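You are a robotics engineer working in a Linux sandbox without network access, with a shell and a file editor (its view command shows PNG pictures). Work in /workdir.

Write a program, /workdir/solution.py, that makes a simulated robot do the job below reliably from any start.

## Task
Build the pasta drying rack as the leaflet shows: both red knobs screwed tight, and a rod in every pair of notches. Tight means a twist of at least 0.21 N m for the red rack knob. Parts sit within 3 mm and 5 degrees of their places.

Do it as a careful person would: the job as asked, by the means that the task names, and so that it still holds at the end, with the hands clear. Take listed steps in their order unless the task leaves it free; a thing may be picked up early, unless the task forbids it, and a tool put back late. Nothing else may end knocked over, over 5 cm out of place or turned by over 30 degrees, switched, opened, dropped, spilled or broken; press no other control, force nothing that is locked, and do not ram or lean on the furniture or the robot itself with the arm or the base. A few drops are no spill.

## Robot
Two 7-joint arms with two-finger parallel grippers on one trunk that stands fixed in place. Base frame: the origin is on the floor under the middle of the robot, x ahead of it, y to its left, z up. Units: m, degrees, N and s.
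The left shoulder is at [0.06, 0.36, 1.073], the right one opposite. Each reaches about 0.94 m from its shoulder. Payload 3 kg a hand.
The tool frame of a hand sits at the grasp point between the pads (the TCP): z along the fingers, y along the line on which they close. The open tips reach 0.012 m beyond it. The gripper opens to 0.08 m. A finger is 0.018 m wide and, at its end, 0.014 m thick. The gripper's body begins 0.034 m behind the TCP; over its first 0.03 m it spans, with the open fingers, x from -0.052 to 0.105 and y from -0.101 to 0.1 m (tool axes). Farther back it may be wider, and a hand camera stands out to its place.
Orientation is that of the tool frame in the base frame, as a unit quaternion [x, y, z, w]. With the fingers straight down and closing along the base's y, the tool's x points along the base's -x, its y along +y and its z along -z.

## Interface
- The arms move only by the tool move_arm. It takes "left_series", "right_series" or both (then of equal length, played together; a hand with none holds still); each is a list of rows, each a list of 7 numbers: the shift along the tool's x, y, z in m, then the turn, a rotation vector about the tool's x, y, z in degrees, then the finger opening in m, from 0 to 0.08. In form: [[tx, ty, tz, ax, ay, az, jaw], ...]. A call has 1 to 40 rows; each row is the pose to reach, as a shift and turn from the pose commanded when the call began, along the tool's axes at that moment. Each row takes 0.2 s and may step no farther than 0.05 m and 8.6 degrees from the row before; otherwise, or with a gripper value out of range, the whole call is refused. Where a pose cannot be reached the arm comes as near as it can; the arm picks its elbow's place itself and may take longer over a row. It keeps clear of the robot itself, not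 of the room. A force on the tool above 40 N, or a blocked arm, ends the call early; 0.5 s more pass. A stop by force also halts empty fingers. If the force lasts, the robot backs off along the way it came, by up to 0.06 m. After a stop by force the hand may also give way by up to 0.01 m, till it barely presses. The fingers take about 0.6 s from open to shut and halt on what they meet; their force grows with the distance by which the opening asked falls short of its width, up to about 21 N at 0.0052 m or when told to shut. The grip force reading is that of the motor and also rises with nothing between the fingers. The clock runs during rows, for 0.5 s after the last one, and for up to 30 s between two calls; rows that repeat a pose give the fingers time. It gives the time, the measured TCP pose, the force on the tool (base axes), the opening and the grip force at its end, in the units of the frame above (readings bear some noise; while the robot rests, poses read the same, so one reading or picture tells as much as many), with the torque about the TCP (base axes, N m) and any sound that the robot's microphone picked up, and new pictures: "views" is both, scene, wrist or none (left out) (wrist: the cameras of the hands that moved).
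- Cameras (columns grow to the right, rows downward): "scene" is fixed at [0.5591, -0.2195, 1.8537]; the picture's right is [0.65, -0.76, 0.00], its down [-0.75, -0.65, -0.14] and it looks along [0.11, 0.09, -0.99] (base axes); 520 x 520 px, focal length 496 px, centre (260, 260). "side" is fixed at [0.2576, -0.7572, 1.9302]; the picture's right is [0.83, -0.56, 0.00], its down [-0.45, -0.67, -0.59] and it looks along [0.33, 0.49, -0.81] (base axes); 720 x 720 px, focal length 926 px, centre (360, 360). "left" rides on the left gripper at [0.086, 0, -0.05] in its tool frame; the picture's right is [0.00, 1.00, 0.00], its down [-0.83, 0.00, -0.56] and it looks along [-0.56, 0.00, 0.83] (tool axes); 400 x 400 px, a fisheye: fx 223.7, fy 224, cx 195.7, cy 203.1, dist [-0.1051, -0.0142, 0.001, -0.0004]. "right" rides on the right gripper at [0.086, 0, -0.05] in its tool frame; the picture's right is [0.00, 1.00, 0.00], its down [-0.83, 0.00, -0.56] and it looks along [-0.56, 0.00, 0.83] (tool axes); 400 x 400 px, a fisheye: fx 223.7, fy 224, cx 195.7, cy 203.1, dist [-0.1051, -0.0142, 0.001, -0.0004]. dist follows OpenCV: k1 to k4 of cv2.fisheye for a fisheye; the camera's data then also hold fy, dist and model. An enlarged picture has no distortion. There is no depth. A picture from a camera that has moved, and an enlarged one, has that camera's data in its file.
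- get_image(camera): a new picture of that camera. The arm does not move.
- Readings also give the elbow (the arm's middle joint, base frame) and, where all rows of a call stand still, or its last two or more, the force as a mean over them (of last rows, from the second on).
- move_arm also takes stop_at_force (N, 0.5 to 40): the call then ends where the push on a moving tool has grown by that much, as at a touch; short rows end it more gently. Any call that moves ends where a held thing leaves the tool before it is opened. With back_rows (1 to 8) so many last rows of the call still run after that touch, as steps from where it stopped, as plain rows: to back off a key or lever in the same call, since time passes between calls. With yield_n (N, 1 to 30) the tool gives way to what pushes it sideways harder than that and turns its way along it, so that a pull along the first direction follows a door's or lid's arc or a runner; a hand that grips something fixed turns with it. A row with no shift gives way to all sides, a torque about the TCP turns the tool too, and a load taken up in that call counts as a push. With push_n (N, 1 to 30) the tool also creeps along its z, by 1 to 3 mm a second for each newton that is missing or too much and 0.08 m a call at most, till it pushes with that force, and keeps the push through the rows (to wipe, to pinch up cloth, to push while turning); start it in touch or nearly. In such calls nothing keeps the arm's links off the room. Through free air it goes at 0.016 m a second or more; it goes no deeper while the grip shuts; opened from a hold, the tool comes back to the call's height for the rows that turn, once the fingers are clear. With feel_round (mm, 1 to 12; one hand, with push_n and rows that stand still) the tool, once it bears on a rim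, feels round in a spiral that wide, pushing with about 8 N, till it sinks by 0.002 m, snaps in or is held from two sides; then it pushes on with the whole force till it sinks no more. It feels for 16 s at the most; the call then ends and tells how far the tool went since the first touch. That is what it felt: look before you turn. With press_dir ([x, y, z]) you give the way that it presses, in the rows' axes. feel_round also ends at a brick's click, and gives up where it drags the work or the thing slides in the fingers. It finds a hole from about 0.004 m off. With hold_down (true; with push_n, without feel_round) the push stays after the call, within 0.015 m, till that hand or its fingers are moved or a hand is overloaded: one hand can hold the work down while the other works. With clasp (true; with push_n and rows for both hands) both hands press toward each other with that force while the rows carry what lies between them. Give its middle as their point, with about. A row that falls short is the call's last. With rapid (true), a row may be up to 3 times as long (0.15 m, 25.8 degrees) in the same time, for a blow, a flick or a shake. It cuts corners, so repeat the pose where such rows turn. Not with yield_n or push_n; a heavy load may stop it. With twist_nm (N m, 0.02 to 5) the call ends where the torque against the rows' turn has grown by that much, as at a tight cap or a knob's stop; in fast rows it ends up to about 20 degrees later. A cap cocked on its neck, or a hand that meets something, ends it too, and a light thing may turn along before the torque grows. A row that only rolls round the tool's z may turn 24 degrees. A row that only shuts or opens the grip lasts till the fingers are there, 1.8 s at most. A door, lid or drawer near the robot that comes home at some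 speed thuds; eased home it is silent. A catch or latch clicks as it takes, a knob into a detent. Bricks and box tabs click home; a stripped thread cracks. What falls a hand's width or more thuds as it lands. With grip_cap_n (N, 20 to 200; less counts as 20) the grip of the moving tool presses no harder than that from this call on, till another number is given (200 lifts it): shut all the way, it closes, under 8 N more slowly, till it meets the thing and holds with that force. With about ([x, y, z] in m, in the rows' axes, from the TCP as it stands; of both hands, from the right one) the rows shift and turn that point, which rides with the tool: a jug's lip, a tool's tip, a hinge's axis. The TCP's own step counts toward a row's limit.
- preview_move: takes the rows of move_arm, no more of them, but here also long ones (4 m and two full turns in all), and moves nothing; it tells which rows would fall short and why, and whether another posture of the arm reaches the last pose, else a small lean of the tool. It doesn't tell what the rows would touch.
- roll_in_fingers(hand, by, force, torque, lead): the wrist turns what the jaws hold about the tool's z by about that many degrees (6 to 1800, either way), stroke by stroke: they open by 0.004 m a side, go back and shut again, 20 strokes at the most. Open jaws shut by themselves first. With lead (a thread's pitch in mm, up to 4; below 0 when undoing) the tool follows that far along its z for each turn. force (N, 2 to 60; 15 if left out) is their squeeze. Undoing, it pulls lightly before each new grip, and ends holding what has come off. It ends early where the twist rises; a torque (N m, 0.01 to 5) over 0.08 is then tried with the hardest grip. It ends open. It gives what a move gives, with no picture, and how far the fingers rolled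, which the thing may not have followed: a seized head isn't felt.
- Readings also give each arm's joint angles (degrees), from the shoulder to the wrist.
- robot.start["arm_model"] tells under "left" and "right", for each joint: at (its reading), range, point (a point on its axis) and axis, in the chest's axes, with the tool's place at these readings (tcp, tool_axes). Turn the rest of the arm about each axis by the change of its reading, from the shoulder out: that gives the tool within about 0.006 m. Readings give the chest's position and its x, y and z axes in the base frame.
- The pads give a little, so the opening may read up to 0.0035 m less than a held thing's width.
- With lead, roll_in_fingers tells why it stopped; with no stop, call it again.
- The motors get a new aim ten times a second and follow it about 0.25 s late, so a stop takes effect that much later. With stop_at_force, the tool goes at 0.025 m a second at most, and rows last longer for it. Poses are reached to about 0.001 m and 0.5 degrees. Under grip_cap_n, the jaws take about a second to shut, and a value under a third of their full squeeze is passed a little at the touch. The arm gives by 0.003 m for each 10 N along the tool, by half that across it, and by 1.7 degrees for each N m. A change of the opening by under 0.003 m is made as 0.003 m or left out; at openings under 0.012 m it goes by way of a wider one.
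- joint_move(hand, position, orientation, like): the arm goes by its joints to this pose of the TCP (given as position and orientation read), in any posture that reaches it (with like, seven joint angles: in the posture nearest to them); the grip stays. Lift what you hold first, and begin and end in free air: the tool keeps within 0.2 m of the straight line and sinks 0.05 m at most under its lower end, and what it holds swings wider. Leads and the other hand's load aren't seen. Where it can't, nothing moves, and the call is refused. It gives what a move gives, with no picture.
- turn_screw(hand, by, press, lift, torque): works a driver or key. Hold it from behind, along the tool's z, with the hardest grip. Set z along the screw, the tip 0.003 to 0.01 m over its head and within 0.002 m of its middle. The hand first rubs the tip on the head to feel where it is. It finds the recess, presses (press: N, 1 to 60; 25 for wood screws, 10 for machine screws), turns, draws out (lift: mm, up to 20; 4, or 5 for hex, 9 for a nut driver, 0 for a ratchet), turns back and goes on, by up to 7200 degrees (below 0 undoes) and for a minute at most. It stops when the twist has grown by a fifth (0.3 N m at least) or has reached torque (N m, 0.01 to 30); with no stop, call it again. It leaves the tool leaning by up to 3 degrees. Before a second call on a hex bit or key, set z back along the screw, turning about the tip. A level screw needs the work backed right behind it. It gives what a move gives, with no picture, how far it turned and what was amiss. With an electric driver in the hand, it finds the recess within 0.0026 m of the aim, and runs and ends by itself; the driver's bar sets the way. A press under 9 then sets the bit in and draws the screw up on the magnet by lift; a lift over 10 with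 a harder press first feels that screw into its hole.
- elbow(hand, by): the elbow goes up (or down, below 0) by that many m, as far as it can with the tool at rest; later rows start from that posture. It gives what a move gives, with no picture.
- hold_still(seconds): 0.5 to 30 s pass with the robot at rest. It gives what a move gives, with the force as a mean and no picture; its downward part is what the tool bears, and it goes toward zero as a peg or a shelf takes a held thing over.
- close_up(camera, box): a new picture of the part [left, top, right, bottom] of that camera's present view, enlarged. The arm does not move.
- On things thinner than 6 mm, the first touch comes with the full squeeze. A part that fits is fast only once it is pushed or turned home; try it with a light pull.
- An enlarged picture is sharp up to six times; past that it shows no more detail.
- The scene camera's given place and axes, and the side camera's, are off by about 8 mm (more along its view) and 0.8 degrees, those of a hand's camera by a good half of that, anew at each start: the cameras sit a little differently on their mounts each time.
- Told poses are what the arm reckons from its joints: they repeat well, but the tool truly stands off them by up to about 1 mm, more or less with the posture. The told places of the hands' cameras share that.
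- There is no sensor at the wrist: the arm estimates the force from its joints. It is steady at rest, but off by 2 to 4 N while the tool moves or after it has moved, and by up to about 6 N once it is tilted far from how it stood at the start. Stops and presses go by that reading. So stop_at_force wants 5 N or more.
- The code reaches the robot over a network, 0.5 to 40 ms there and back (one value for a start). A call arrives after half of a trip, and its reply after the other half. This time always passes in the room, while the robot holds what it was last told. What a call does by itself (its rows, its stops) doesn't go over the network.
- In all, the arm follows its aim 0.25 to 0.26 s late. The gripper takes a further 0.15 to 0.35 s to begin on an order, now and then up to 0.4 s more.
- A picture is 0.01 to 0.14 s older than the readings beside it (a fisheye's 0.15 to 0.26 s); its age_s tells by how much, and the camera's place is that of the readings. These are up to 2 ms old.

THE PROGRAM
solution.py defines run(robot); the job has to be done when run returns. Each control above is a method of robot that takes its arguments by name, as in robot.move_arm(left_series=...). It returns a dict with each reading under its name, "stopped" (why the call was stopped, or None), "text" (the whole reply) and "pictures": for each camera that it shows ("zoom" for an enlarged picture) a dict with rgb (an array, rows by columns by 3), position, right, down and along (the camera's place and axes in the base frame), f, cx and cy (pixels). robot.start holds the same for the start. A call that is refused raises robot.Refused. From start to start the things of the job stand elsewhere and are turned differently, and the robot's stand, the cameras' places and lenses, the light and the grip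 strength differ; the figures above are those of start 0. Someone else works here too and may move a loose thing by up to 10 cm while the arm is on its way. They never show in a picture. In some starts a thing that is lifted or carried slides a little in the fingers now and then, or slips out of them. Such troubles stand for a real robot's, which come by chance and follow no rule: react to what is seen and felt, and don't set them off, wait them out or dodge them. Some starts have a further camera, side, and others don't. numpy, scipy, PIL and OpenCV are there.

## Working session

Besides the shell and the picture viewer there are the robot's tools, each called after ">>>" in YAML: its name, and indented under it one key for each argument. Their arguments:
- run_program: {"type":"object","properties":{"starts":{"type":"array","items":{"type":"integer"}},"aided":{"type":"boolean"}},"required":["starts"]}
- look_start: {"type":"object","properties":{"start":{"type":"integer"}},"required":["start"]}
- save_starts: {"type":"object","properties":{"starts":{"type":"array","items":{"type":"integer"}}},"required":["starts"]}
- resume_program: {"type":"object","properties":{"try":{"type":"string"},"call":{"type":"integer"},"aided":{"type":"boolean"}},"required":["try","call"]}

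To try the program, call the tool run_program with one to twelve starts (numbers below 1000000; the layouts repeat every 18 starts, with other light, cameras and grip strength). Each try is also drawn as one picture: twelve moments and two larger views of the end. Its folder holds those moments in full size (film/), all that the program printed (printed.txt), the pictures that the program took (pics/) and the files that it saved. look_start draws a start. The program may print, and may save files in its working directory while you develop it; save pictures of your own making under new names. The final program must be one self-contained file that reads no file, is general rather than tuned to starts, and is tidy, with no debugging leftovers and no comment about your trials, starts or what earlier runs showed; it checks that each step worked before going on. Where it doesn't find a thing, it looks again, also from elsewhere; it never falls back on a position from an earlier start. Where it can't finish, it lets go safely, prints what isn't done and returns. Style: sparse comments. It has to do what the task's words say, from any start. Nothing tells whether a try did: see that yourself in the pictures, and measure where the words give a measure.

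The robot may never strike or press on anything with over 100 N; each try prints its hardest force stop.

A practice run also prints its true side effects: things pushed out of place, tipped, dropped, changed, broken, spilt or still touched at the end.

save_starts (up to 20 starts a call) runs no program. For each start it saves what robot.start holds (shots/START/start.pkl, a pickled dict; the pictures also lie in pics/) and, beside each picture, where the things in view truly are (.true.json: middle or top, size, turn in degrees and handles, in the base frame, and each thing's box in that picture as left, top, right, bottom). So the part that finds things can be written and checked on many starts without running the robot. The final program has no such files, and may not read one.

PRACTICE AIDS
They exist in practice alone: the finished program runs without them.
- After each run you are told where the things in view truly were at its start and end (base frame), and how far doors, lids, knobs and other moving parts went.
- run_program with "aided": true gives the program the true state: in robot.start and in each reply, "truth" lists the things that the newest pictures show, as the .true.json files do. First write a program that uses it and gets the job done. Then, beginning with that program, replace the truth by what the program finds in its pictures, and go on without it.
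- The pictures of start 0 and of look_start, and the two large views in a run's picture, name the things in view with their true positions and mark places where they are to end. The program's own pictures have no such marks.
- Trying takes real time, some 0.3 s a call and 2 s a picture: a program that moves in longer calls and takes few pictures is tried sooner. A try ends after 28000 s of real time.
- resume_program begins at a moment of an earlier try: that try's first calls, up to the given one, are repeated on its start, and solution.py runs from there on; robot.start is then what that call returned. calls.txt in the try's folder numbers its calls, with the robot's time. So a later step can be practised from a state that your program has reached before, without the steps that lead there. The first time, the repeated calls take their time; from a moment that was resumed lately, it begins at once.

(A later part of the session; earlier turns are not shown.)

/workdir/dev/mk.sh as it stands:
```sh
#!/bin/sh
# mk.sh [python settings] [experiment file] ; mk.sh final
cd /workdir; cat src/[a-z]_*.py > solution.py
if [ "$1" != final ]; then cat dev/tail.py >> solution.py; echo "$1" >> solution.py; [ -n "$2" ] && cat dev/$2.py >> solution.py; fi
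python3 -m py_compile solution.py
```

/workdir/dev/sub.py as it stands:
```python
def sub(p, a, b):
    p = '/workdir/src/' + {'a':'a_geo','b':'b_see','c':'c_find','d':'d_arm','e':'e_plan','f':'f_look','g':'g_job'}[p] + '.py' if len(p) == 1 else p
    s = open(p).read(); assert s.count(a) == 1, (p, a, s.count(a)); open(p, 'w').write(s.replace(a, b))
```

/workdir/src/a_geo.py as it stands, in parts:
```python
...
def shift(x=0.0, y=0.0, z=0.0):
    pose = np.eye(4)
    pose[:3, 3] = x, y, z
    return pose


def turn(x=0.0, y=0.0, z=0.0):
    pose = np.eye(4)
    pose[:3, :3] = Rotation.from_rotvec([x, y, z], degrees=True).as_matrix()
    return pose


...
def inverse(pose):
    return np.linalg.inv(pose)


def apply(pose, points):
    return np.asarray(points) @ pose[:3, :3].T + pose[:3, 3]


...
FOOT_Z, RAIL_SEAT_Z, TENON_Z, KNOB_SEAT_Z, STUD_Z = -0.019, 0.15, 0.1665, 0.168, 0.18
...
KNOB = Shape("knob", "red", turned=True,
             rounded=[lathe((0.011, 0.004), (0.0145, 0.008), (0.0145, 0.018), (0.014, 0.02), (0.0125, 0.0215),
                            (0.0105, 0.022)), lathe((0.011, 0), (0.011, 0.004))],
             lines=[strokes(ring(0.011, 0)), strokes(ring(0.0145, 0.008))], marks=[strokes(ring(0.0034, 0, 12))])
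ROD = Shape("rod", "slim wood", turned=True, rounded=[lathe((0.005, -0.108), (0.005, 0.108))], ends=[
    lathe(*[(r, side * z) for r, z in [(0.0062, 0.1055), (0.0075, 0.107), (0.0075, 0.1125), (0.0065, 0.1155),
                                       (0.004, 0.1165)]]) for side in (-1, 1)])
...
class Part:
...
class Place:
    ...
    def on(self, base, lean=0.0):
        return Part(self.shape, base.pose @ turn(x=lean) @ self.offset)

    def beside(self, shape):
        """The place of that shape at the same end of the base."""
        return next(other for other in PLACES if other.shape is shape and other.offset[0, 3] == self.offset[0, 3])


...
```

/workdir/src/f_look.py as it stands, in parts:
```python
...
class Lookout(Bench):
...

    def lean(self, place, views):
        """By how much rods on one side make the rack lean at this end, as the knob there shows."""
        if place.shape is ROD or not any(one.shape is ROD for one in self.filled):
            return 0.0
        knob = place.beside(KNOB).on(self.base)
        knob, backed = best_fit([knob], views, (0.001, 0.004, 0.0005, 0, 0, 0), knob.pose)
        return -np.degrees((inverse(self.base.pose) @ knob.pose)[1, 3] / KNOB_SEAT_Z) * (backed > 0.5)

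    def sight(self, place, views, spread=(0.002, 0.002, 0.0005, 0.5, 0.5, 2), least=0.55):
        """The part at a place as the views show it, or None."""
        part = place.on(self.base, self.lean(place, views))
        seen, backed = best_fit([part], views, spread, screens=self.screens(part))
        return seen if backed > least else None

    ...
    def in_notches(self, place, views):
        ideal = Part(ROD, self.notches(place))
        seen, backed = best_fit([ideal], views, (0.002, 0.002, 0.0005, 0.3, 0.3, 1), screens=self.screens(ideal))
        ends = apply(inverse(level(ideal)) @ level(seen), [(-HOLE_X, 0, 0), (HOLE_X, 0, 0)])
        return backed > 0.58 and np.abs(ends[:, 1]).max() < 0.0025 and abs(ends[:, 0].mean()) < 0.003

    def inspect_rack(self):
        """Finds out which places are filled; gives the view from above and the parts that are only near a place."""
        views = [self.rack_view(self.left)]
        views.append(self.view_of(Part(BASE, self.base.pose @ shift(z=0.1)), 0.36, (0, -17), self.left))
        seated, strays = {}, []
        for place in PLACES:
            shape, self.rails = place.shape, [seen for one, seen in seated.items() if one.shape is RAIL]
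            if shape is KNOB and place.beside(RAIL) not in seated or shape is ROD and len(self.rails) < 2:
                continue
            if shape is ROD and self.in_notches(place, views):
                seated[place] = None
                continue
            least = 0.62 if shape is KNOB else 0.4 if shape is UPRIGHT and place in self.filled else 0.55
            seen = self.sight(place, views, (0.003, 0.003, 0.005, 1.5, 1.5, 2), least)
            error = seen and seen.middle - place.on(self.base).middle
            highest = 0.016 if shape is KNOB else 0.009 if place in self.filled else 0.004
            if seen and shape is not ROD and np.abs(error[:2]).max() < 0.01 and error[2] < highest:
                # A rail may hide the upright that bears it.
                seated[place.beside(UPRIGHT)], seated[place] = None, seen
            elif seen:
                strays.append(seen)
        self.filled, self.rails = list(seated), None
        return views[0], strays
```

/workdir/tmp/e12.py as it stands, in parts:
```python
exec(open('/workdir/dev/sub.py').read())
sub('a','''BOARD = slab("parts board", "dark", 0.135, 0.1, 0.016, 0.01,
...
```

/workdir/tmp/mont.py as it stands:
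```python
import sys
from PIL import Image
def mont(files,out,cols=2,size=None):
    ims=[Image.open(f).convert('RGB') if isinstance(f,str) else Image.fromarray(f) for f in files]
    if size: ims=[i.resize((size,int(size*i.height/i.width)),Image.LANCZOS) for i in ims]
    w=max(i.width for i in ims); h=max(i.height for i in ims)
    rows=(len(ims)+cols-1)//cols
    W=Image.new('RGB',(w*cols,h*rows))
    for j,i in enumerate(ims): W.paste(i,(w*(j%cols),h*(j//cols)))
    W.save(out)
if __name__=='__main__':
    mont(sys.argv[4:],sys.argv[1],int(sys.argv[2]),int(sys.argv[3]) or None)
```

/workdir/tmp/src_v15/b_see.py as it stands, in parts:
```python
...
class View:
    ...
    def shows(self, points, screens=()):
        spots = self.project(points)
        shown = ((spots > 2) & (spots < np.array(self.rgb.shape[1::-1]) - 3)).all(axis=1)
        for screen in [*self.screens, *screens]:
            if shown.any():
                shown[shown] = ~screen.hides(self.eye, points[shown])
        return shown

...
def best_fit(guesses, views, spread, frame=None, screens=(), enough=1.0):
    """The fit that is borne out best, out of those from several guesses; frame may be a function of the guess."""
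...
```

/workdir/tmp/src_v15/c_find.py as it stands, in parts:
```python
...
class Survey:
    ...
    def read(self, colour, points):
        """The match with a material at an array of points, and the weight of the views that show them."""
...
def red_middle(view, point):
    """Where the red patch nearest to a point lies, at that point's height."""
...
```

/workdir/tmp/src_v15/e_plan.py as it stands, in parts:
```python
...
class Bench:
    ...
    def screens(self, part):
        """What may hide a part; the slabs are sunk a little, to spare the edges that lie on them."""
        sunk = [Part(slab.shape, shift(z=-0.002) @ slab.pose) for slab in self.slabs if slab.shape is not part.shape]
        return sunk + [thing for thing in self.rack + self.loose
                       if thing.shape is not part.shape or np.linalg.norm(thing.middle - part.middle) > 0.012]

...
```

```bash
cd /workdir && python - <<'EOF'
exec(open('/workdir/dev/sub.py').read())
sub('f','''    def lean(self, place, views):
        """By how much rods on one side make the rack lean at this end, as the knob there shows."""
        if place.shape is ROD or not any(one.shape is ROD for one in self.filled):
            return 0.0
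        knob = place.beside(KNOB).on(self.base)
        knob, backed = best_fit([knob], views, (0.001, 0.004, 0.0005, 0, 0, 0), knob.pose)
        return -np.degrees((inverse(self.base.pose) @ knob.pose)[1, 3] / KNOB_SEAT_Z) * (backed > 0.5)
''','''    def lean(self, place, view):
        """By how much rods on one side make the rack lean at this end, as the knob there shows."""
        if place.shape is ROD or not any(one.shape is ROD for one in self.filled):
            return 0.0
        _, aside, height = apply(inverse(self.base.pose), red_middle(view, place.beside(KNOB).on(self.base).middle))
        return -np.degrees(aside / height) * (abs(aside) < 0.02)
''')
sub('f','self.lean(place, views))','self.lean(place, views[0]))')
sub('f','np.abs(ends[:, 1]).max() < 0.0025','np.abs(ends[:, 1]).max() < 0.004')
EOF
(timeout 560 python tmp/t7.py 054_start115 054_start125 054_start126 052_start121 > tmp/o1.txt 2>&1 &) ; timeout 560 python tmp/t7.py 054_start127 054_start128 054_start129 > tmp/o2.txt 2>&1; sleep 15; cat tmp/o1.txt tmp/o2.txt
```

```text
054_start115 present 41 lowest [0.65 0.68 0.68 0.68] y [1.1 1.4 1.4] x [0.5 0.5 0.6] | absent highest [0.46 0.48 0.55] near [0.45 0.46 0.55] rail err [1.9 2.1]
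054_start125 present 36 lowest [0.72 0.73 0.74 0.75] y [1.9 2.1 2.1] x [1.  1.1 1.2] | absent highest [0.49 0.5  0.5 ] near [0.34 0.34 0.38] rail err [2.8 2.9]
054_start126 present 36 lowest [0.7  0.72 0.73 0.73] y [1.2 1.4 1.5] x [0.5 0.6 0.7] | absent highest [0.42 0.43 0.44] near [0.42 0.42 0.42] rail err [1.2 1.2]
052_start121 present 37 lowest [0.55 0.56 0.57 0.61] y [1.5 1.5 1.6] x [0.7 0.9 0.9] | absent highest [0.45 0.48 0.49] near [0.45 0.48 0.49] rail err [1.7 2.9]
054_start127 93 rail missing
054_start127 present 34 lowest [0.63 0.65 0.65 0.65] y [1.3 1.4 1.5] x [1.6 1.7 1.7] | absent highest [0.51 0.54 0.55] near [0.49 0.51 0.54] rail err [1.1 1.5]
054_start128 present 36 lowest [0.7  0.73 0.74 0.74] y [0.9 0.9 1.1] x [0.9 0.9 0.9] | absent highest [0.51 0.51 0.53] near [0.51 0.51 0.53] rail err [1.7 1.7]
054_start129 present 36 lowest [0.69 0.74 0.76 0.76] y [3.3 3.3 3.6] x [1.2 1.3 1.4] | absent highest [0.4  0.43 0.47] near [0.4  0.43 0.47] rail err [3.3 3.5]
```

```bash
cd /workdir && python - <<'EOF'
exec(open('/workdir/dev/sub.py').read())
sub('f','''        part = place.on(self.base, self.lean(place, views[0]))
        seen, backed = best_fit([part], views, spread, screens=self.screens(part))
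''','''        part = place.on(self.base, self.lean(place, views[0]))
        seen, backed = best_fit([part], views, spread, screens=self.screens(place.on(self.base)))
''')
EOF
timeout 560 python tmp/t7.py 054_start127; timeout 200 python tmp/t8.py | head -4; grep -n "def sight" -B8 -A22 src/f_look.py | sed -n 1,60p >/dev/null
```

```text
054_start127 93 rail missing
054_start127 present 34 lowest [0.63 0.65 0.65 0.65] y [1.3 1.4 1.5] x [1.6 1.7 1.7] | absent highest [0.51 0.54 0.55] near [0.49 0.51 0.54] rail err [1.1 1.5]
054_start127 89 5 knobs [([-89.9, -7.1], np.float32(0.87)), ([90.4, -6.0], np.float32(0.98))] true [[-89.9, -7.3], [90.4, -5.7]] rails [[-89.9, -6.4], [90.8, -5.4]] true [[90.4, -5.7], [-89.9, -7.3]]
054_start127 93 6 knobs [([-90.5, -7.3], np.float32(0.83)), ([90.2, 5.0], np.float32(0.38))] true [[-90.8, -7.9], [89.4, -12.1]] rails [[-90.7, -7.0], [90.0, -12.3]] true [[89.4, -11.1], [-90.7, -6.9]]
054_start127 103 6 knobs [([-90.1, 3.8], np.float32(0.6)), ([89.8, -8.8], np.float32(0.99))] true [[-90.2, -7.5], [90.0, -9.5]] rails [[-90.6, -5.9], [90.0, -8.4]] true [[90.0, -8.5], [-90.1, -6.5]]
054_start127 113 6 knobs [([-89.9, -6.0], np.float32(0.79)), ([90.0, -7.8], np.float32(0.8))] true [[-89.8, -6.9], [90.4, -8.5]] rails [[-90.1, -6.1], [90.9, -7.3]] true [[90.4, -7.5], [-89.8, -5.9]]
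```

```bash
cd /workdir && cp tmp/src_v15/a_geo.py src/a_geo.py && python - <<'EOF'
exec(open('/workdir/dev/sub.py').read())
sub('f','''        """By how much rods on one side make the rack lean at this end, as the knob there shows."""
        if place.shape is ROD or not any(one.shape is ROD for one in self.filled):
            return 0.0
''','''        """How rods on one side make the rack lean at this end, as the knob there shows."""
        if place.shape is ROD or not any(one.shape is ROD for one in self.filled):
            return shift()
''')
sub('f','''        return -np.degrees(aside / height) * (abs(aside) < 0.02)
''','''        return self.base.pose @ turn(x=-np.degrees(aside / height) * (abs(aside) < 0.02)) @ inverse(self.base.pose)
''')
sub('f','''        part = place.on(self.base, self.lean(place, views[0]))
        seen, backed = best_fit([part], views, spread, screens=self.screens(place.on(self.base)))
''','''        part, lean = place.on(self.base), self.lean(place, views[0])
        part, *screens = [Part(thing.shape, lean @ thing.pose) for thing in [part, *self.screens(part)]]
        seen, backed = best_fit([part], views, spread, screens=screens)
''')
EOF
(timeout 560 python tmp/t7.py 054_start115 054_start125 054_start126 052_start121 > tmp/o1.txt 2>&1 &) ; timeout 560 python tmp/t7.py 054_start127 054_start128 054_start129 > tmp/o2.txt 2>&1; sleep 15; cat tmp/o1.txt tmp/o2.txt; diff -r tmp/src_v15 src
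```

```text
054_start115 present 41 lowest [0.64 0.67 0.68 0.68] y [1.1 1.3 1.3] x [0.5 0.5 0.7] | absent highest [0.47 0.48 0.52] near [0.44 0.45 0.52] rail err [1.9 2.2]
054_start125 present 36 lowest [0.73 0.73 0.73 0.75] y [1.9 2.1 2.1] x [1.  1.1 1.2] | absent highest [0.49 0.5  0.55] near [0.34 0.35 0.37] rail err [2.8 2.9]
054_start126 present 36 lowest [0.7  0.72 0.73 0.73] y [1.2 1.4 1.5] x [0.5 0.6 0.7] | absent highest [0.43 0.43 0.44] near [0.41 0.41 0.43] rail err [1.2 1.2]
052_start121 present 37 lowest [0.53 0.54 0.56 0.6 ] y [1.4 1.6 1.7] x [0.6 0.8 1. ] | absent highest [0.45 0.48 0.49] near [0.45 0.48 0.49] rail err [1.8 2.8]
054_start127 present 40 lowest [0.59 0.63 0.63 0.66] y [1.3 1.4 1.6] x [1.6 1.6 1.8] | absent highest [0.51 0.52 0.56] near [0.47 0.51 0.56] rail err [1.  1.2]
054_start128 present 36 lowest [0.6  0.71 0.72 0.73] y [0.9 1.  1.1] x [0.9 0.9 1. ] | absent highest [0.49 0.51 0.52] near [0.49 0.49 0.51] rail err [1.7 1.7]
054_start129 present 36 lowest [0.69 0.74 0.75 0.75] y [3.3 3.4 3.6] x [1.2 1.3 1.4] | absent highest [0.44 0.44 0.46] near [0.42 0.44 0.46] rail err [3.3 3.5]
diff -r tmp/src_v15/f_look.py src/f_look.py
297c297,304
<     def sight(self, place, views, spread=(0.003, 0.003, 0.0005, 0.5, 0.5, 2), least=0.55):
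---
>     def lean(self, place, view):
>         """How rods on one side make the rack lean at this end, as the knob there shows."""
>         if place.shape is ROD or not any(one.shape is ROD for one in self.filled):
>             return shift()
>         _, aside, height = apply(inverse(self.base.pose), red_middle(view, place.beside(KNOB).on(self.base).middle))
>         return self.base.pose @ turn(x=-np.degrees(aside / height) * (abs(aside) < 0.02)) @ inverse(self.base.pose)
> 
>     def sight(self, place, views, spread=(0.002, 0.002, 0.0005, 0.5, 0.5, 2), least=0.55):
299,300c306,308
<         part = place.on(self.base)
<         seen, backed = best_fit([part], views, spread, screens=self.screens(part))
---
>         part, lean = place.on(self.base), self.lean(place, views[0])
>         part, *screens = [Part(thing.shape, lean @ thing.pose) for thing in [part, *self.screens(part)]]
>         seen, backed = best_fit([part], views, spread, screens=screens)
312c320
<         return backed > 0.58 and np.abs(ends[:, 1]).max() < 0.0025 and abs(ends[:, 0].mean()) < 0.003
---
>         return backed > 0.58 and np.abs(ends[:, 1]).max() < 0.004 and abs(ends[:, 0].mean()) < 0.003
```

```bash
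cd /workdir && python - <<'EOF'
exec(open('/workdir/dev/sub.py').read())
sub('f','np.abs(error[:2]).max() < 0.01 and','np.abs(error[:2]).max() < 0.015 and')
EOF
awk 'length>120' src/*.py; ls runs/053_start111 dev; cat runs/053_start111/printed.txt; (N=32 timeout 280 python dev/mock.py "range(0,2)" | tail -5)
```

```text
dev:
drag.py
drops.py
exp_roll.py
gap.py
lg.sh
lib.py
mk.sh
mock.py
moves.py
nudge.py
old
pics.py
push.py
q.py
rp.py
rv.py
sh.py
state.py
stress.py
sub.py
sweeps.py
tail.py
top.py
tow.py

runs/053_start111:
calls.txt
film
film.png
pics
printed.txt
solution.py
the rack is built
0 ['7 x rod not in place'] cpu 15 sim 325 short 0.000 slack 0.009 knoL25>46@0.70,0.53 knoL25>25@0.65,0.60 knoL0>0@0.72,0.51 knoL25>46@0.65,0.57 knoL25>46@0.72,0.50 uprL20>20 [l sl20 hole+0.09 turn-7 run(-0.000,0.037) turn-14] tow(0.700,-0.018,59) uprL20>20 raiL8>8 raiL8>8 knoL0 knoL0 rodR7>0 rodR0>37
Traceback (most recent call last):
  File "/workdir/dev/mock.py", line 101, in <module>
    try: m.build(); m.park()
         ~~~~~~~^^
  File "/workdir/src/g_job.py", line 461, in build
    if not self.advance():
           ~~~~~~~~~~~~^^
  File "/workdir/src/g_job.py", line 402, in advance
    return self.fill(place)
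           ~~~~~~~~~^^^^^^^
  File "/workdir/src/g_job.py", line 417, in fill
    if (self.mount(place) or any(map(self.set_aside, itertools.chain(self.blockers(parts), parts)))
        ~~~~~~~~~~^^^^^^^
  File "/workdir/src/g_job.py", line 268, in mount
    {UPRIGHT: self.set_upright, RAIL: self.set_rail, KNOB: self.set_knob, ROD: self.set_rod}[part.shape](
    ~~~~~~~~~~~~~~~~~~~~~~~~~~~~~~~~~~~~~~~~~~~~~~~~~~~~~~~~~~~~~~~~~~~~~~~~~~~~~~~~~~~~~~~~~~~~~~~~~~~~^
        arm, place, goal)
        ^^^^^^^^^^^^^^^^^
  File "/workdir/src/g_job.py", line 254, in set_rod
    if not self.in_notches(place, [self.measure_rails(arm)]):
                                   ~~~~~~~~~~~~~~~~~~^^^^^
  File "/workdir/src/g_job.py", line 237, in measure_rails
    self.rails = [self.sight(place, [view]) for place in PLACES if place.shape is RAIL]
                  ~~~~~~~~~~^^^^^^^^^^^^^^^
  File "/workdir/src/f_look.py", line 306, in sight
    part, lean = place.on(self.base), self.lean(place, views[0])
                                      ~~~~~~~~~^^^^^^^^^^^^^^^^^
  File "/workdir/src/f_look.py", line 301, in lean
    _, aside, height = apply(inverse(self.base.pose), red_middle(view, place.beside(KNOB).on(self.base).middle))
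                                                      ~~~~~~~~~~^^^^^^^^^^^^^^^^^^^^^^^^^^^^^^^^^^^^^^^^^^^^^^^
  File "/workdir/src/c_find.py", line 189, in red_middle
    red, green, _ = np.moveaxis(np.log(cv2.GaussianBlur(np.float32(view.rgb), (0, 0), 1.5) + 6), 2, 0)
                                                                   ^^^^^^^^
AttributeError: 'types.SimpleNamespace' object has no attribute 'rgb'
Traceback (most recent call last):
  File "/workdir/dev/mock.py", line 106, in <module>
    if m.undone(): cv2.imwrite('/workdir/tmp/stuck_%d_%s.png'%(s,os.environ.get('SEED',0)),topview(m)[...,::-1])
                                                                                           ~~~~~~~^^^
  File "<string>", line 44, in topview
KeyError: 'slim wood'
```

```bash
cd /workdir && grep -n "^class\|^red_middle\|^def \|    def " dev/mock.py | head -30
```

```text
3:def true_parts(T):
13:def fit(part,views,spread,frame=None,screens=()): return Part(part.shape,part.pose.copy()),1.0
16:def print(*a,**k):
18:class R:
20:class Mock(Job):
21:    def __init__(self,s):
24:    def call(self,name,**a):
34:    def review(self):
55:    def examine(self,part):
67:    def slide(self,r):
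72:    def roll(self,r):
76:    def tip(self,r):
80:    def take(self,arm,part,hold):
82:    def release(self,arm,*a):
85:    def screw(self,arm,place,axis,idle):
87:    def inspect_rack(self): self.rack_view(self.left); self.view_of(Part(BASE, self.base.pose @ shift(z=0.1)), 0.36, (0, -17), self.left)
88:    def tow(self):
90:        def p():
```

```bash
cd /workdir && sed -i '13i def red_middle(view,point): return point' dev/mock.py && (N=32 timeout 280 python dev/mock.py "range(0,2)" | cut -c1-200 | tail -5); sh dev/mk.sh final && cp -r src tmp/src_v16 && wc solution.py && tail -12 solution.py
```

```text
0 OK cpu 20 sim 466 short 0.000 slack 0.009 knoL25>46@0.70,0.53 knoL25>25@0.65,0.60 knoL0>0@0.72,0.51 knoL25>46@0.65,0.57 knoL25>46@0.72,0.50 uprL20>20 [l sl20 hole+0.09 turn-7 run(-0.000,0.037) turn-
1 OK cpu 16 sim 418 short 0.000 slack 0.015 knoL25>46@0.63,0.65 knoL47>25@0.71,0.66 knoL25>46@0.63,0.65 uprL20>20 [l sl20 hole+0.09 turn-14 run(0.000,0.075) turn0] tow(0.674,0.098,89) uprL20>20 raiL8>
  2222  14015 118781 solution.py
                self.tight &= set(self.filled)


def run(robot):
    job = Job(robot)
    job.build()
    for step in job.let_go, job.park:
        try:
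            step()
        except Setback as setback:
            print(f"setback: {setback}")
    print("not done: " + "; ".join(job.undone()) if job.undone() else "the rack is built")
```

>>> run_program:
  starts: [117,118,119,120,122,124]
  aided: false

```text
start 117: the program ran to its end; ended at 1143 s after 701 calls; force stops 0; side effects: none; picture: runs/055_start117/film.png
truly, at the start (base frame, m): pasta rack base middle [0.781, -0.001, 0.755], turned 48.0 degrees; pasta rack upright middle [0.818, 0.253, 0.843], turned -95.0 degrees; notched rail middle [0.822, 0.434, 0.749], turned -98.0 degrees; pasta rack upright middle [0.748, 0.259, 0.843], turned -95.0 degrees; notched rail middle [0.638, 0.423, 0.765], turned 9.0 degrees; drying rod middle [0.665, -0.354, 0.76], turned -175.0 degrees; drying rod middle [0.694, -0.352, 0.76], turned 5.0 degrees; drying rod middle [0.725, -0.349, 0.76], turned -175.0 degrees; drying rod middle [0.755, -0.347, 0.76], turned -175.0 degrees; drying rod middle [0.785, -0.344, 0.76], turned -175.0 degrees; drying rod middle [0.814, -0.342, 0.76], turned -175.0 degrees; drying rod middle [0.843, -0.339, 0.76], turned 5.0 degrees; drying rod middle [0.874, -0.337, 0.76], turned -175.0 degrees; red rack knob middle [0.7, 0.254, 0.767], turned 32.0 degrees; red rack knob middle [0.644, 0.192, 0.751], turned 10.0 degrees; rod board middle [0.769, -0.345, 0.752], turned -85.0 degrees
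truly, at the end (base frame, m): pasta rack base middle [0.739, 0.018, 0.755], turned 58.0 degrees; pasta rack upright middle [0.787, 0.094, 0.85], turned -31.0 degrees; notched rail middle [0.69, -0.058, 0.929], turned 57.0 degrees; pasta rack upright middle [0.69, -0.058, 0.85], turned -122.0 degrees; notched rail middle [0.787, 0.094, 0.929], turned 57.0 degrees; drying rod middle [0.829, -0.041, 0.934], turned 147.0 degrees; drying rod middle [0.808, -0.026, 0.934], turned -33.0 degrees; drying rod middle [0.786, -0.013, 0.934], turned -32.0 degrees; drying rod middle [0.764, 0.002, 0.934], turned -33.0 degrees; drying rod middle [0.714, 0.035, 0.934], turned 148.0 degrees; drying rod middle [0.692, 0.049, 0.934], turned -33.0 degrees; drying rod middle [0.67, 0.064, 0.934], turned -32.0 degrees; drying rod middle [0.648, 0.077, 0.934], turned -32.0 degrees; red rack knob middle [0.787, 0.094, 0.949], turned 51.0 degrees; red rack knob middle [0.69, -0.058, 0.949], turned 138.0 degrees; orange tea towel middle [0.718, -0.627, 0.761], its own corners [[0.66, -0.525, 0.741], [0.747, -0.556, 0.741], [0.809, -0.573, 0.741], [0.709, -0.737, 0.741]], 25% lying open
the rack is built

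start 118: the program ran to its end; ended at 1337 s after 820 calls; force stops 0; side effects: none; picture: runs/055_start118/film.png
truly, at the start (base frame, m): pasta rack base middle [0.781, -0.066, 0.755], turned 138.0 degrees; pasta rack upright middle [0.836, 0.222, 0.843], turned -90.0 degrees; notched rail middle [0.835, 0.37, 0.765], turned 73.0 degrees; pasta rack upright middle [0.766, 0.222, 0.843], turned -90.0 degrees; notched rail middle [0.751, 0.294, 0.765], turned -90.0 degrees; drying rod middle [0.663, -0.365, 0.76], turned 177.0 degrees; drying rod middle [0.692, -0.367, 0.76], turned -3.0 degrees; drying rod middle [0.723, -0.369, 0.76], turned 177.0 degrees; drying rod middle [0.753, -0.371, 0.76], turned 177.0 degrees; drying rod middle [0.783, -0.373, 0.76], turned 177.0 degrees; drying rod middle [0.813, -0.374, 0.76], turned 177.0 degrees; drying rod middle [0.842, -0.376, 0.76], turned -3.0 degrees; drying rod middle [0.873, -0.378, 0.76], turned 177.0 degrees; red rack knob middle [0.701, 0.221, 0.767], turned -90.0 degrees; red rack knob middle [0.785, 0.142, 0.751], turned 62.0 degrees; pasta rack parts board middle [0.751, 0.282, 0.752], turned -90.0 degrees
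truly, at the end (base frame, m): pasta rack base middle [0.675, -0.011, 0.755], turned 83.0 degrees; pasta rack upright middle [0.663, -0.101, 0.85], turned -97.0 degrees; notched rail middle [0.687, 0.078, 0.929], turned 82.0 degrees; pasta rack upright middle [0.687, 0.078, 0.85], turned 173.0 degrees; notched rail middle [0.663, -0.101, 0.929], turned -98.0 degrees; drying rod middle [0.782, -0.027, 0.934], turned -8.0 degrees; drying rod middle [0.756, -0.023, 0.934], turned -8.0 degrees; drying rod middle [0.73, -0.019, 0.934], turned -8.0 degrees; drying rod middle [0.705, -0.015, 0.934], turned -8.0 degrees; drying rod middle [0.645, -0.007, 0.934], turned 172.0 degrees; drying rod middle [0.62, -0.003, 0.934], turned -8.0 degrees; drying rod middle [0.594, 0.001, 0.934], turned -8.0 degrees; drying rod middle [0.568, 0.005, 0.934], turned -8.0 degrees; red rack knob middle [0.663, -0.101, 0.949], turned -116.0 degrees; red rack knob middle [0.687, 0.078, 0.949], turned 38.0 degrees; orange tea towel middle [0.718, -0.677, 0.761], its own corners [[0.66, -0.575, 0.741], [0.747, -0.606, 0.741], [0.809, -0.623, 0.741], [0.709, -0.787, 0.741]], 25% lying open
setback: the knob does not sit on its rail
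setback: stopped in row 4 (right hand): the held thing left the tool; the commanded pose is now the measured one
the rack is built

start 119: the program ran to its end; ended at 1658 s after 944 calls; force stops 0; side effects: none; picture: runs/055_start119/film.png
truly, at the start (base frame, m): pasta rack base middle [0.783, 0.102, 0.755], turned 27.0 degrees; pasta rack upright middle [0.855, 0.37, 0.843], turned -90.0 degrees; notched rail middle [0.77, 0.5, 0.765], turned -90.0 degrees; pasta rack upright middle [0.785, 0.37, 0.843], turned -90.0 degrees; notched rail middle [0.77, 0.442, 0.765], turned -90.0 degrees; drying rod middle [0.663, -0.224, 0.76], turned 179.0 degrees; drying rod middle [0.692, -0.225, 0.76], turned -1.0 degrees; drying rod middle [0.723, -0.225, 0.76], turned 179.0 degrees; drying rod middle [0.753, -0.225, 0.76], turned 179.0 degrees; drying rod middle [0.783, -0.226, 0.76], turned 179.0 degrees; drying rod middle [0.813, -0.226, 0.76], turned 179.0 degrees; drying rod middle [0.842, -0.226, 0.76], turned -1.0 degrees; drying rod middle [0.873, -0.227, 0.76], turned 179.0 degrees; red rack knob middle [0.72, 0.37, 0.767], turned -90.0 degrees; red rack knob middle [0.637, 0.38, 0.767], turned 78.0 degrees; rod board middle [0.767, -0.225, 0.752], turned -91.0 degrees
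truly, at the end (base frame, m): pasta rack base middle [0.705, 0.08, 0.755], turned 24.0 degrees; pasta rack upright middle [0.787, 0.117, 0.85], turned -154.0 degrees; notched rail middle [0.623, 0.043, 0.929], turned -156.0 degrees; pasta rack upright middle [0.623, 0.043, 0.85], turned -154.0 degrees; notched rail middle [0.787, 0.117, 0.929], turned -156.0 degrees; drying rod middle [0.662, 0.179, 0.934], turned 114.0 degrees; drying rod middle [0.672, 0.156, 0.934], turned 114.0 degrees; drying rod middle [0.682, 0.131, 0.934], turned 114.0 degrees; drying rod middle [0.693, 0.107, 0.934], turned 114.0 degrees; drying rod middle [0.716, 0.052, 0.934], turned 114.0 degrees; drying rod middle [0.727, 0.028, 0.934], turned 114.0 degrees; drying rod middle [0.737, 0.005, 0.934], turned 114.0 degrees; drying rod middle [0.748, -0.019, 0.934], turned 114.0 degrees; red rack knob middle [0.787, 0.117, 0.949], turned -107.0 degrees; red rack knob middle [0.623, 0.043, 0.949], turned -46.0 degrees; orange tea towel middle [0.718, -0.527, 0.761], its own corners [[0.66, -0.425, 0.741], [0.747, -0.456, 0.741], [0.809, -0.473, 0.741], [0.709, -0.637, 0.741]], 25% lying open
setback: stopped in row 4 (left hand): the held thing left the tool; the commanded pose is now the measured one
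setback: the fingers met something beside the knob
setback: the left hand fell short
setback: the left hand fell short
setback: the left hand fell short
setback: the left hand fell short
setback: stopped in row 4 (right hand): the held thing left the tool; the commanded pose is now the measured one
the rack is built

start 120: the program ran to its end; ended at 1175 s after 691 calls; force stops 0; side effects: none; picture: runs/055_start120/film.png
truly, at the start (base frame, m): pasta rack base middle [0.756, 0.021, 0.755], turned -110.0 degrees; pasta rack upright middle [0.855, 0.32, 0.843], turned -90.0 degrees; notched rail middle [0.765, 0.486, 0.764], turned 73.0 degrees; pasta rack upright middle [0.785, 0.32, 0.843], turned -90.0 degrees; notched rail middle [0.786, 0.391, 0.765], turned -93.0 degrees; drying rod middle [0.666, -0.27, 0.76], turned 180.0 degrees; drying rod middle [0.694, -0.27, 0.76], turned 0.0 degrees; drying rod middle [0.726, -0.27, 0.76], turned 180.0 degrees; drying rod middle [0.756, -0.27, 0.76], turned 180.0 degrees; drying rod middle [0.786, -0.27, 0.76], turned 180.0 degrees; drying rod middle [0.816, -0.27, 0.76], turned 180.0 degrees; drying rod middle [0.844, -0.27, 0.76], turned 0.0 degrees; drying rod middle [0.876, -0.27, 0.76], turned 180.0 degrees; red rack knob middle [0.726, 0.241, 0.751], turned 106.0 degrees; red rack knob middle [0.599, 0.311, 0.751], turned -18.0 degrees; rod board middle [0.77, -0.27, 0.752], turned -90.0 degrees
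truly, at the end (base frame, m): pasta rack base middle [0.72, 0.039, 0.755], turned -115.0 degrees; pasta rack upright middle [0.682, -0.043, 0.85], turned 155.0 degrees; notched rail middle [0.682, -0.043, 0.929], turned 63.0 degrees; pasta rack upright middle [0.759, 0.12, 0.85], turned -114.0 degrees; notched rail middle [0.759, 0.121, 0.929], turned -116.0 degrees; drying rod middle [0.818, -0.008, 0.934], turned 155.0 degrees; drying rod middle [0.794, 0.003, 0.934], turned -25.0 degrees; drying rod middle [0.771, 0.015, 0.934], turned -25.0 degrees; drying rod middle [0.747, 0.026, 0.934], turned -25.0 degrees; drying rod middle [0.693, 0.053, 0.934], turned 155.0 degrees; drying rod middle [0.67, 0.064, 0.934], turned 155.0 degrees; drying rod middle [0.647, 0.076, 0.934], turned -25.0 degrees; drying rod middle [0.624, 0.086, 0.934], turned -25.0 degrees; red rack knob middle [0.759, 0.12, 0.949], turned -180.0 degrees; red rack knob middle [0.682, -0.043, 0.949], turned 16.0 degrees; orange tea towel middle [0.718, -0.577, 0.761], its own corners [[0.66, -0.475, 0.741], [0.747, -0.506, 0.741], [0.809, -0.523, 0.741], [0.709, -0.687, 0.741]], 25% lying open
the rack is built

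start 122: the program ran to its end; ended at 1093 s after 639 calls; force stops 1, the hardest at 40 N; side effects: none; picture: runs/055_start122/film.png
truly, at the start (base frame, m): pasta rack base middle [0.783, -0.031, 0.755], turned 157.0 degrees; pasta rack upright middle [0.82, 0.222, 0.843], turned -89.0 degrees; notched rail middle [0.753, 0.37, 0.765], turned -99.0 degrees; pasta rack upright middle [0.75, 0.22, 0.843], turned -89.0 degrees; notched rail middle [0.734, 0.292, 0.765], turned -89.0 degrees; drying rod middle [0.664, -0.369, 0.76], turned -179.0 degrees; drying rod middle [0.693, -0.369, 0.76], turned 1.0 degrees; drying rod middle [0.724, -0.368, 0.76], turned -179.0 degrees; drying rod middle [0.754, -0.368, 0.76], turned -179.0 degrees; drying rod middle [0.784, -0.368, 0.76], turned -179.0 degrees; drying rod middle [0.814, -0.367, 0.76], turned -179.0 degrees; drying rod middle [0.843, -0.367, 0.76], turned 1.0 degrees; drying rod middle [0.874, -0.367, 0.76], turned -179.0 degrees; red rack knob middle [0.685, 0.219, 0.767], turned -89.0 degrees; red rack knob middle [0.63, 0.217, 0.767], turned -89.0 degrees; pasta rack parts board middle [0.734, 0.28, 0.752], turned -89.0 degrees
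truly, at the end (base frame, m): pasta rack base middle [0.699, -0.035, 0.755], turned -125.0 degrees; pasta rack upright middle [0.751, 0.039, 0.85], turned -34.0 degrees; notched rail middle [0.647, -0.109, 0.929], turned -126.0 degrees; pasta rack upright middle [0.647, -0.109, 0.85], turned -125.0 degrees; notched rail middle [0.751, 0.039, 0.929], turned 56.0 degrees; drying rod middle [0.787, -0.097, 0.934], turned 145.0 degrees; drying rod middle [0.766, -0.082, 0.934], turned -35.0 degrees; drying rod middle [0.745, -0.067, 0.934], turned -35.0 degrees; drying rod middle [0.724, -0.052, 0.934], turned -35.0 degrees; drying rod middle [0.674, -0.018, 0.934], turned 145.0 degrees; drying rod middle [0.653, -0.003, 0.934], turned -35.0 degrees; drying rod middle [0.632, 0.012, 0.934], turned -35.0 degrees; drying rod middle [0.611, 0.028, 0.934], turned -35.0 degrees; red rack knob middle [0.647, -0.109, 0.949], turned -105.0 degrees; red rack knob middle [0.751, 0.039, 0.949], turned -156.0 degrees; orange tea towel middle [0.718, -0.677, 0.761], its own corners [[0.66, -0.575, 0.741], [0.747, -0.606, 0.741], [0.809, -0.623, 0.741], [0.709, -0.787, 0.741]], 25% lying open
setback: the base is not where it was seen
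the rack is built

start 124: the program ran to its end; ended at 1140 s after 687 calls; force stops 0; side effects: none; picture: runs/055_start124/film.png
truly, at the start (base frame, m): pasta rack base middle [0.705, 0.031, 0.755], turned -35.0 degrees; pasta rack upright middle [0.849, 0.314, 0.843], turned -88.0 degrees; notched rail middle [0.76, 0.442, 0.765], turned -88.0 degrees; pasta rack upright middle [0.779, 0.312, 0.843], turned -88.0 degrees; notched rail middle [0.761, 0.384, 0.765], turned -88.0 degrees; drying rod middle [0.662, -0.281, 0.76], turned -180.0 degrees; drying rod middle [0.691, -0.28, 0.76], turned 0.0 degrees; drying rod middle [0.722, -0.28, 0.76], turned -180.0 degrees; drying rod middle [0.752, -0.28, 0.76], turned -180.0 degrees; drying rod middle [0.782, -0.28, 0.76], turned -180.0 degrees; drying rod middle [0.812, -0.28, 0.76], turned -180.0 degrees; drying rod middle [0.841, -0.279, 0.76], turned 0.0 degrees; drying rod middle [0.872, -0.279, 0.76], turned -180.0 degrees; red rack knob middle [0.829, 0.235, 0.751], turned -156.0 degrees; red rack knob middle [0.675, 0.212, 0.753], turned 50.0 degrees; rod board middle [0.767, -0.28, 0.752], turned -90.0 degrees
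truly, at the end (base frame, m): pasta rack base middle [0.684, 0.076, 0.755], turned -68.0 degrees; pasta rack upright middle [0.719, -0.008, 0.85], turned -156.0 degrees; notched rail middle [0.719, -0.008, 0.929], turned -68.0 degrees; pasta rack upright middle [0.651, 0.159, 0.85], turned -157.0 degrees; notched rail middle [0.651, 0.159, 0.929], turned -68.0 degrees; drying rod middle [0.785, 0.116, 0.934], turned 22.0 degrees; drying rod middle [0.761, 0.106, 0.934], turned 22.0 degrees; drying rod middle [0.737, 0.096, 0.934], turned 22.0 degrees; drying rod middle [0.712, 0.087, 0.934], turned 22.0 degrees; drying rod middle [0.656, 0.065, 0.934], turned -158.0 degrees; drying rod middle [0.633, 0.055, 0.934], turned -158.0 degrees; drying rod middle [0.608, 0.045, 0.934], turned 22.0 degrees; drying rod middle [0.585, 0.035, 0.934], turned 22.0 degrees; red rack knob middle [0.651, 0.159, 0.949], turned -104.0 degrees; red rack knob middle [0.719, -0.008, 0.949], turned -105.0 degrees; orange tea towel middle [0.718, -0.577, 0.761], its own corners [[0.66, -0.475, 0.741], [0.747, -0.506, 0.741], [0.809, -0.523, 0.741], [0.709, -0.687, 0.741]], 25% lying open
the rack is built
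```

```bash
cd /workdir && cmp solution.py runs/055_start122/solution.py && echo same; head -c 1500 runs/055_start122/calls.txt; echo; grep -n -i "stop\|force" runs/055_start122/calls.txt | head -20 | cut -c1-260; cat dev/pics.py
```

```text
same
1 1.4 s move_arm
2 2.1 s move_arm
3 5.8 s move_arm
4 11.2 s move_arm
5 12.2 s hold_still
6 12.2 s close_up
7 14.2 s move_arm
8 15.2 s hold_still
9 15.2 s close_up
10 16.9 s move_arm
11 18.0 s hold_still
12 18.0 s close_up
13 22.8 s move_arm
14 27.7 s move_arm
15 28.7 s hold_still
16 28.7 s close_up
17 30.3 s move_arm
18 31.3 s hold_still
19 31.3 s close_up
20 32.9 s move_arm
21 33.9 s hold_still
22 33.9 s close_up
23 35.5 s move_arm
24 36.5 s hold_still
25 36.5 s close_up
26 42.6 s move_arm
27 47.8 s move_arm
28 48.8 s hold_still
29 48.8 s close_up
30 52.6 s move_arm
31 53.6 s hold_still
32 53.6 s close_up
33 56.8 s move_arm
34 57.8 s hold_still
35 57.8 s close_up
36 61.8 s move_arm
37 67.2 s move_arm
38 68.2 s hold_still
39 68.2 s close_up
40 72.0 s move_arm
41 73.0 s hold_still
42 73.0 s close_up
43 76.2 s move_arm
44 77.2 s hold_still
45 77.2 s close_up
46 91.6 s move_arm
47 92.3 s move_arm
48 94.7 s move_arm
49 95.6 s move_arm
50 96.8 s move_arm
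51 98.1 s move_arm
52 102.3 s move_arm
53 106.3 s move_arm
54 107.3 s hold_still
55 107.3 s close_up
56 109.2 s move_arm
57 110.2 s hold_still
58 110.2 s close_up
59 111.8 s move_arm
60 112.8 s hold_still
61 112.8 s close_up
62 117.6 s move_arm
63 122.6 s move_arm
64 123.6 s hold_still
65 123.6 s close_up
66 125.2 s move_arm
67 126.2 s hold_still
68 126.2 s close_up
69 128.6 s move_arm
70 129.6 s hold_still
71 129.6 s close_up
72 131.2 s move_arm
73 132.2 s hold_still
74 132.2 s close_up
75 138.9 s move_arm
76 144.3 s move_arm
77 
"""pics.py RUN from to [list|size cols [stride]] : pictures of a run without dev logs"""
import sys,glob,json,os,numpy as np
from PIL import Image,ImageDraw
sys.path.insert(0,'/workdir/tmp')
from mont import mont
run=sys.argv[1]; T={int(l.split()[0]):float(l.split()[1]) for l in open(f'/workdir/runs/{run}/calls.txt')}
F=sorted((int(os.path.basename(f).split('_')[0]),f) for f in glob.glob(f'/workdir/runs/{run}/pics/*_zoom.png'))
if sys.argv[2].startswith('['): F=[(n,f) for n,f in F if n in eval(sys.argv[2])]; rest=sys.argv[3:]
else: F=[(n,f) for n,f in F if int(sys.argv[2])<=n<=int(sys.argv[3])]; rest=sys.argv[4:]
if rest[0]=='list':
    for n,f in F:
        j=json.load(open(f[:-3]+'json')); p,a=np.array(j['position']),np.array(j['along']); hit=p+a*(.76-p[2])/a[2]
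        print(n,'t%d'%T.get(n,0),p.round(2),'hit',hit[:2].round(2),'f%d'%j['f'],end=' | ')
else:
    ims=[]
    for n,f in F[::int(rest[2]) if len(rest)>2 else 1]:
        im=Image.open(f).convert('RGB').resize((int(rest[0]),)*2,Image.LANCZOS); ImageDraw.Draw(im).text((4,4),'%d t%d'%(n,T.get(n,0)),fill=(0,255,0)); ims.append(np.array(im))
    mont(ims,'/workdir/tmp/a.png',int(rest[1]))
```

```bash
cd /workdir && cat src/d_arm.py
```

```text
# ---------------------------------------------------------------- the arms

DOWN = np.diag([-1.0, 1.0, -1.0, 1.0])
FINGER_POINTS = np.array([(x * wide, y * thick, z) for x in (-1, -0.5, 0, 0.5, 1) for y in (0, 0.33, 0.67, 1)
                          for z, wide, thick in [(0.012, 0.009, 0.014), (0.006, 0.009, 0.015), (0, 0.009, 0.016),
                                                 (-0.008, 0.009, 0.019), (-0.02, 0.011, 0.026)]])
HAND = np.vstack([
    skin((-0.02, -0.099, -0.034), (0.02, 0.099, -0.034), 0.008),
    skin((-0.02, -0.099, -0.06), (0.02, 0.099, -0.046), 0.015),
    skin((-0.028, -0.101, -0.11), (0.028, 0.101, -0.07), 0.02),
    skin((-0.032, -0.095, -0.15), (0.032, 0.095, -0.13), 0.022),
    skin((-0.053, -0.02, -0.088), (-0.026, 0.02, -0.046), 0.014),
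    skin((0.03, -0.006, -0.095), (0.09, 0.006, -0.068), 0.014),
    apply(shift(0.086, 0, -0.05) @ turn(y=-34), skin((-0.013, -0.013, -0.026), (0.013, 0.013, 0), 0.009))])
NECK = np.array([(0, 0, z) for z in np.arange(-0.12, -0.27, -0.024)])
BODY_RADII = np.r_[np.zeros(2 * len(FINGER_POINTS) + len(HAND)), [0.049] * len(NECK),
                   0.06, 0.055, 0.045, 0.045, 0.055, 0.055, 0.055]
UPPER_ARM, FOREARM, HUB, WRIST = 0.3266, 0.3928, 0.207, 0.088
HOME_JOINTS = [-25, 12, 0, 98, 0, 68, -85]


def hand_pose(point, yaw, lean=0.0, roll=0.0):
    """Fingers down at yaw; lean tips them away from the camera's side, roll about the camera's direction."""
    return flat(*point, yaw) @ turn(x=roll) @ turn(y=-lean) @ DOWN


def slant(tool):
    return angle_between(tool[:3, 2], -UP)


class Arm:
    def __init__(self, bench, side):
        self.bench, self.side, self.sign = bench, side, 1 if side == "left" else -1
        start = bench.robot.start
        chest = np.array(start["chest position"])
        self.shoulder = chest + np.array(start["arm_model"][side]["point"][0]) @ np.array(start["chest axes"])
        self.home = hand_pose(self.shoulder + (0.57, 0.26 * self.sign, 0.02), -60 * self.sign)
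        self.lens = start["pictures"][side]
        camera, axes = shift(*self.lens["position"]), np.c_[self.lens["right"], self.lens["down"], self.lens["along"]]
        camera[:3, :3] = Rotation.from_matrix(axes).as_matrix()
        self.mount = inverse(self.tool) @ camera
        self.opening = min(self.gap, 0.08)
        self.load = self.grasp = None

    def reading(self, name):
        return self.bench.readings[f"{self.side}_{name}"]

    @property
    def tool(self):
        pose = shift(*self.reading("position"))
        pose[:3, :3] = Rotation.from_quat(self.reading("orientation")).as_matrix()
        return pose

    @property
    def gap(self):
        return self.reading("finger_gap")

    @property
    def twist(self):
        return self.reading("torque")[2]

    @property
    def carried(self):
        return Part(self.load, self.tool @ self.grasp)

    def bearing(self, point):
        return heading(point - self.shoulder)

    def mid_yaw(self, point):
        """The hand's yaw at which the last joint is in the middle of its range."""
        return self.bearing(point) - 45 * self.sign

    def wrist(self, tool):
        axis = tool[:3, 2]
        hub = tool[:3, 3] - HUB * axis
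        back = self.shoulder - hub
        return hub + WRIST * unit(back - (back @ axis) * axis)

    def forearm(self, tool):
        """The direction from the wrist up the forearm."""
        back = self.shoulder - self.wrist(tool)
        span, way = np.linalg.norm(back), unit(back)
        bend = np.arccos(np.clip((FOREARM ** 2 + span ** 2 - UPPER_ARM ** 2) / (2 * FOREARM * span), -1, 1)) + 0.21
        return np.cos(bend) * way + np.sin(bend) * unit(UP - way[2] * way)

    def slack(self, tool):
        """How much farther the arm could stretch at this pose."""
        return UPPER_ARM + FOREARM - np.linalg.norm(self.wrist(tool) - self.shoulder)

    def coordinates(self, tool):
        """Position, swing and spin of the tool; the spin is unwound about the middle of the last joint's range."""
        axis = np.array([tool[1, 2], -tool[0, 2], 0])
        swing = unit(axis) * np.degrees(np.arctan2(np.linalg.norm(axis), -tool[2, 2]))
        middle = self.mid_yaw(tool[:3, 3])
        return np.r_[tool[:3, 3], swing, middle + wrap(heading((turn(*-swing) @ tool @ DOWN)[:3, 0]) - middle)]

    def winding(self, tool):
        return self.coordinates(tool)[6] - self.mid_yaw(tool[:3, 3])

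    def reaches(self, tool, slack=0.008):
        return self.slack(tool) > slack and abs(self.winding(tool)) < 152

    def drawn_in(self, tool, more=0.0):
        """The pose moved toward the shoulder until it is within reach, and by so much more or less."""
        inward = unit((self.shoulder - tool[:3, 3]) * (1, 1, 0))
        tool = shift(*inward * min(more, 0)) @ tool
        for _ in range(4):
            tool = shift(*inward * np.clip(0.015 - self.slack(tool), 0, 0.1)) @ tool
        return shift(*inward * max(more, 0)) @ tool

    def path(self, poses, step=0.03, angle=8.0):
        rows = []
        for one, other in itertools.pairwise(map(self.coordinates, poses)):
            change = other - one
            count = max(np.linalg.norm(change[:3]) / step, (np.linalg.norm(change[3:6]) + abs(change[6])) / angle)
            for c in np.linspace(one, other, max(1, int(np.ceil(count))) + 1)[1:]:
                rows.append(shift(*c[:3]) @ turn(*c[3:6]) @ turn(z=c[6]) @ DOWN)
        return rows

    def body(self, tool, opening):
        """Points that stand for the fingers, the hand and the forearm; BODY_RADII holds their radii."""
        finger, wrist, along = FINGER_POINTS + (0, opening / 2, 0), self.wrist(tool), self.forearm(tool)
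        inner = self.sign * unit(np.cross(self.shoulder - wrist, tool[:3, 2]))
        balls = [wrist + sideways * inner + back * along for sideways, back in
                 [(0, 0), (0.075, 0), (0.08, 0.06), (0.08, 0.12), (0, 0.1), (0, 0.18), (0, 0.26)]]
        return np.vstack([apply(tool, np.vstack([finger, finger * (1, -1, 1), HAND, NECK])), balls])

    def play(self, rows, **options):
        """Plays rows of move_arm; where the options ask for a stop, it tells whether one came."""
        series = [[*map(float, row), float(self.opening)] for row in rows]
        reply = self.bench.call("move_arm", **{f"{self.side}_series": series}, **options)
        if reply["stopped"] and (not options or "left the tool" in reply["stopped"]):
            raise Setback(reply["stopped"])
        return bool(reply["stopped"])

    def move(self, *poses, step=0.03, angle=8.0, **options):
        rows = self.path([self.tool, *poses], step, angle)
        for first in range(0, len(rows), 40):
            back = inverse(self.tool)
            if self.play([untwist(back @ row) for row in rows[first:first + 40]], **options):
                return True
        lacking = apart(self.tool, poses[-1])
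        if lacking > 0.004 and "out of reach" in self.bench.readings["text"]:
            self.play([untwist(inverse(poses[-1]) @ row) for row in self.path([poses[-1], self.tool])])
            if lacking > 0.012:
                raise Setback(f"the {self.side} hand fell short")
        return False

    def unwind(self):
        """Sets straight the shoulder's joints, which wind up against each other over many moves."""
        self.bench.call("joint_move", hand=self.side, position=self.reading("position"),
                        orientation=self.reading("orientation"), like=HOME_JOINTS)

    def settle(self, pose, step=0.01):
        """Goes to a pose and corrects what is left."""
        for _ in range(4):
            self.move(pose, pose, step=step)
            if apart(self.tool, pose) < 0.0004:
                break

    def bring(self, pose):
        """Takes the load to a pose."""
        self.settle(pose @ inverse(self.grasp))

    def lower(self, depth, force):
        return self.move(shift(z=-depth) @ self.tool, step=0.003, stop_at_force=force)

    def grip(self, opening):
        self.opening = opening
        self.play([np.zeros(6)])
        return self.gap

    def rest(self):
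        self.bench.call("hold_still", seconds=0.5)

    def fisheye(self, points):
        seen = apply(inverse(self.tool @ self.mount), points)
        angle = np.arctan2(np.hypot(seen[:, 0], seen[:, 1]), seen[:, 2]).clip(max=1.0)
        radius = angle * np.polyval([*self.lens["dist"][::-1], 1], angle ** 2) * self.lens["f"]
        return unit(seen[:, :2]) * radius[:, None] + (self.lens["cx"], self.lens["cy"])

    def look(self, points=None, margin=6):
        """An enlarged picture of these points, or a wide one."""
        centre = np.array([self.lens["cx"], self.lens["cy"]])
        half = widest = 0.56 * self.lens["f"]
        if points is not None:
            spots = self.fisheye(np.atleast_2d(points))
            half = np.clip(np.ptp(spots, axis=0).max() / 2 + margin, 30, widest)
            aside = (spots.min(axis=0) + spots.max(axis=0)) / 2 - centre
            centre = centre + unit(aside) * min(np.linalg.norm(aside), 0.83 * self.lens["f"] - half)
        reply = self.bench.call("close_up", camera=self.side, box=np.r_[centre - half, centre + half].tolist())
        fingers = [Part(FINGER, self.tool @ turn(z=side) @ shift(y=self.gap / 2)) for side in (0, 180)]
        return View(reply["pictures"]["zoom"], self.tool, self.mount, [*fingers, Part(PALM, self.tool)])

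    def look_at_load(self):
        points = apply(self.grasp, self.load.cover)
        return self.look(apply(self.tool, points[points[:, 0] > 0] if self.load is ROD else points), 16)

    def vantage(self, point, distance, yaw, lean=0.0):
        """The tool pose whose camera looks straight at point."""
        tool = hand_pose((0, 0, 0), yaw, lean)
        return shift(*(point - apply(tool @ self.mount, (0, 0, distance)))) @ tool
```

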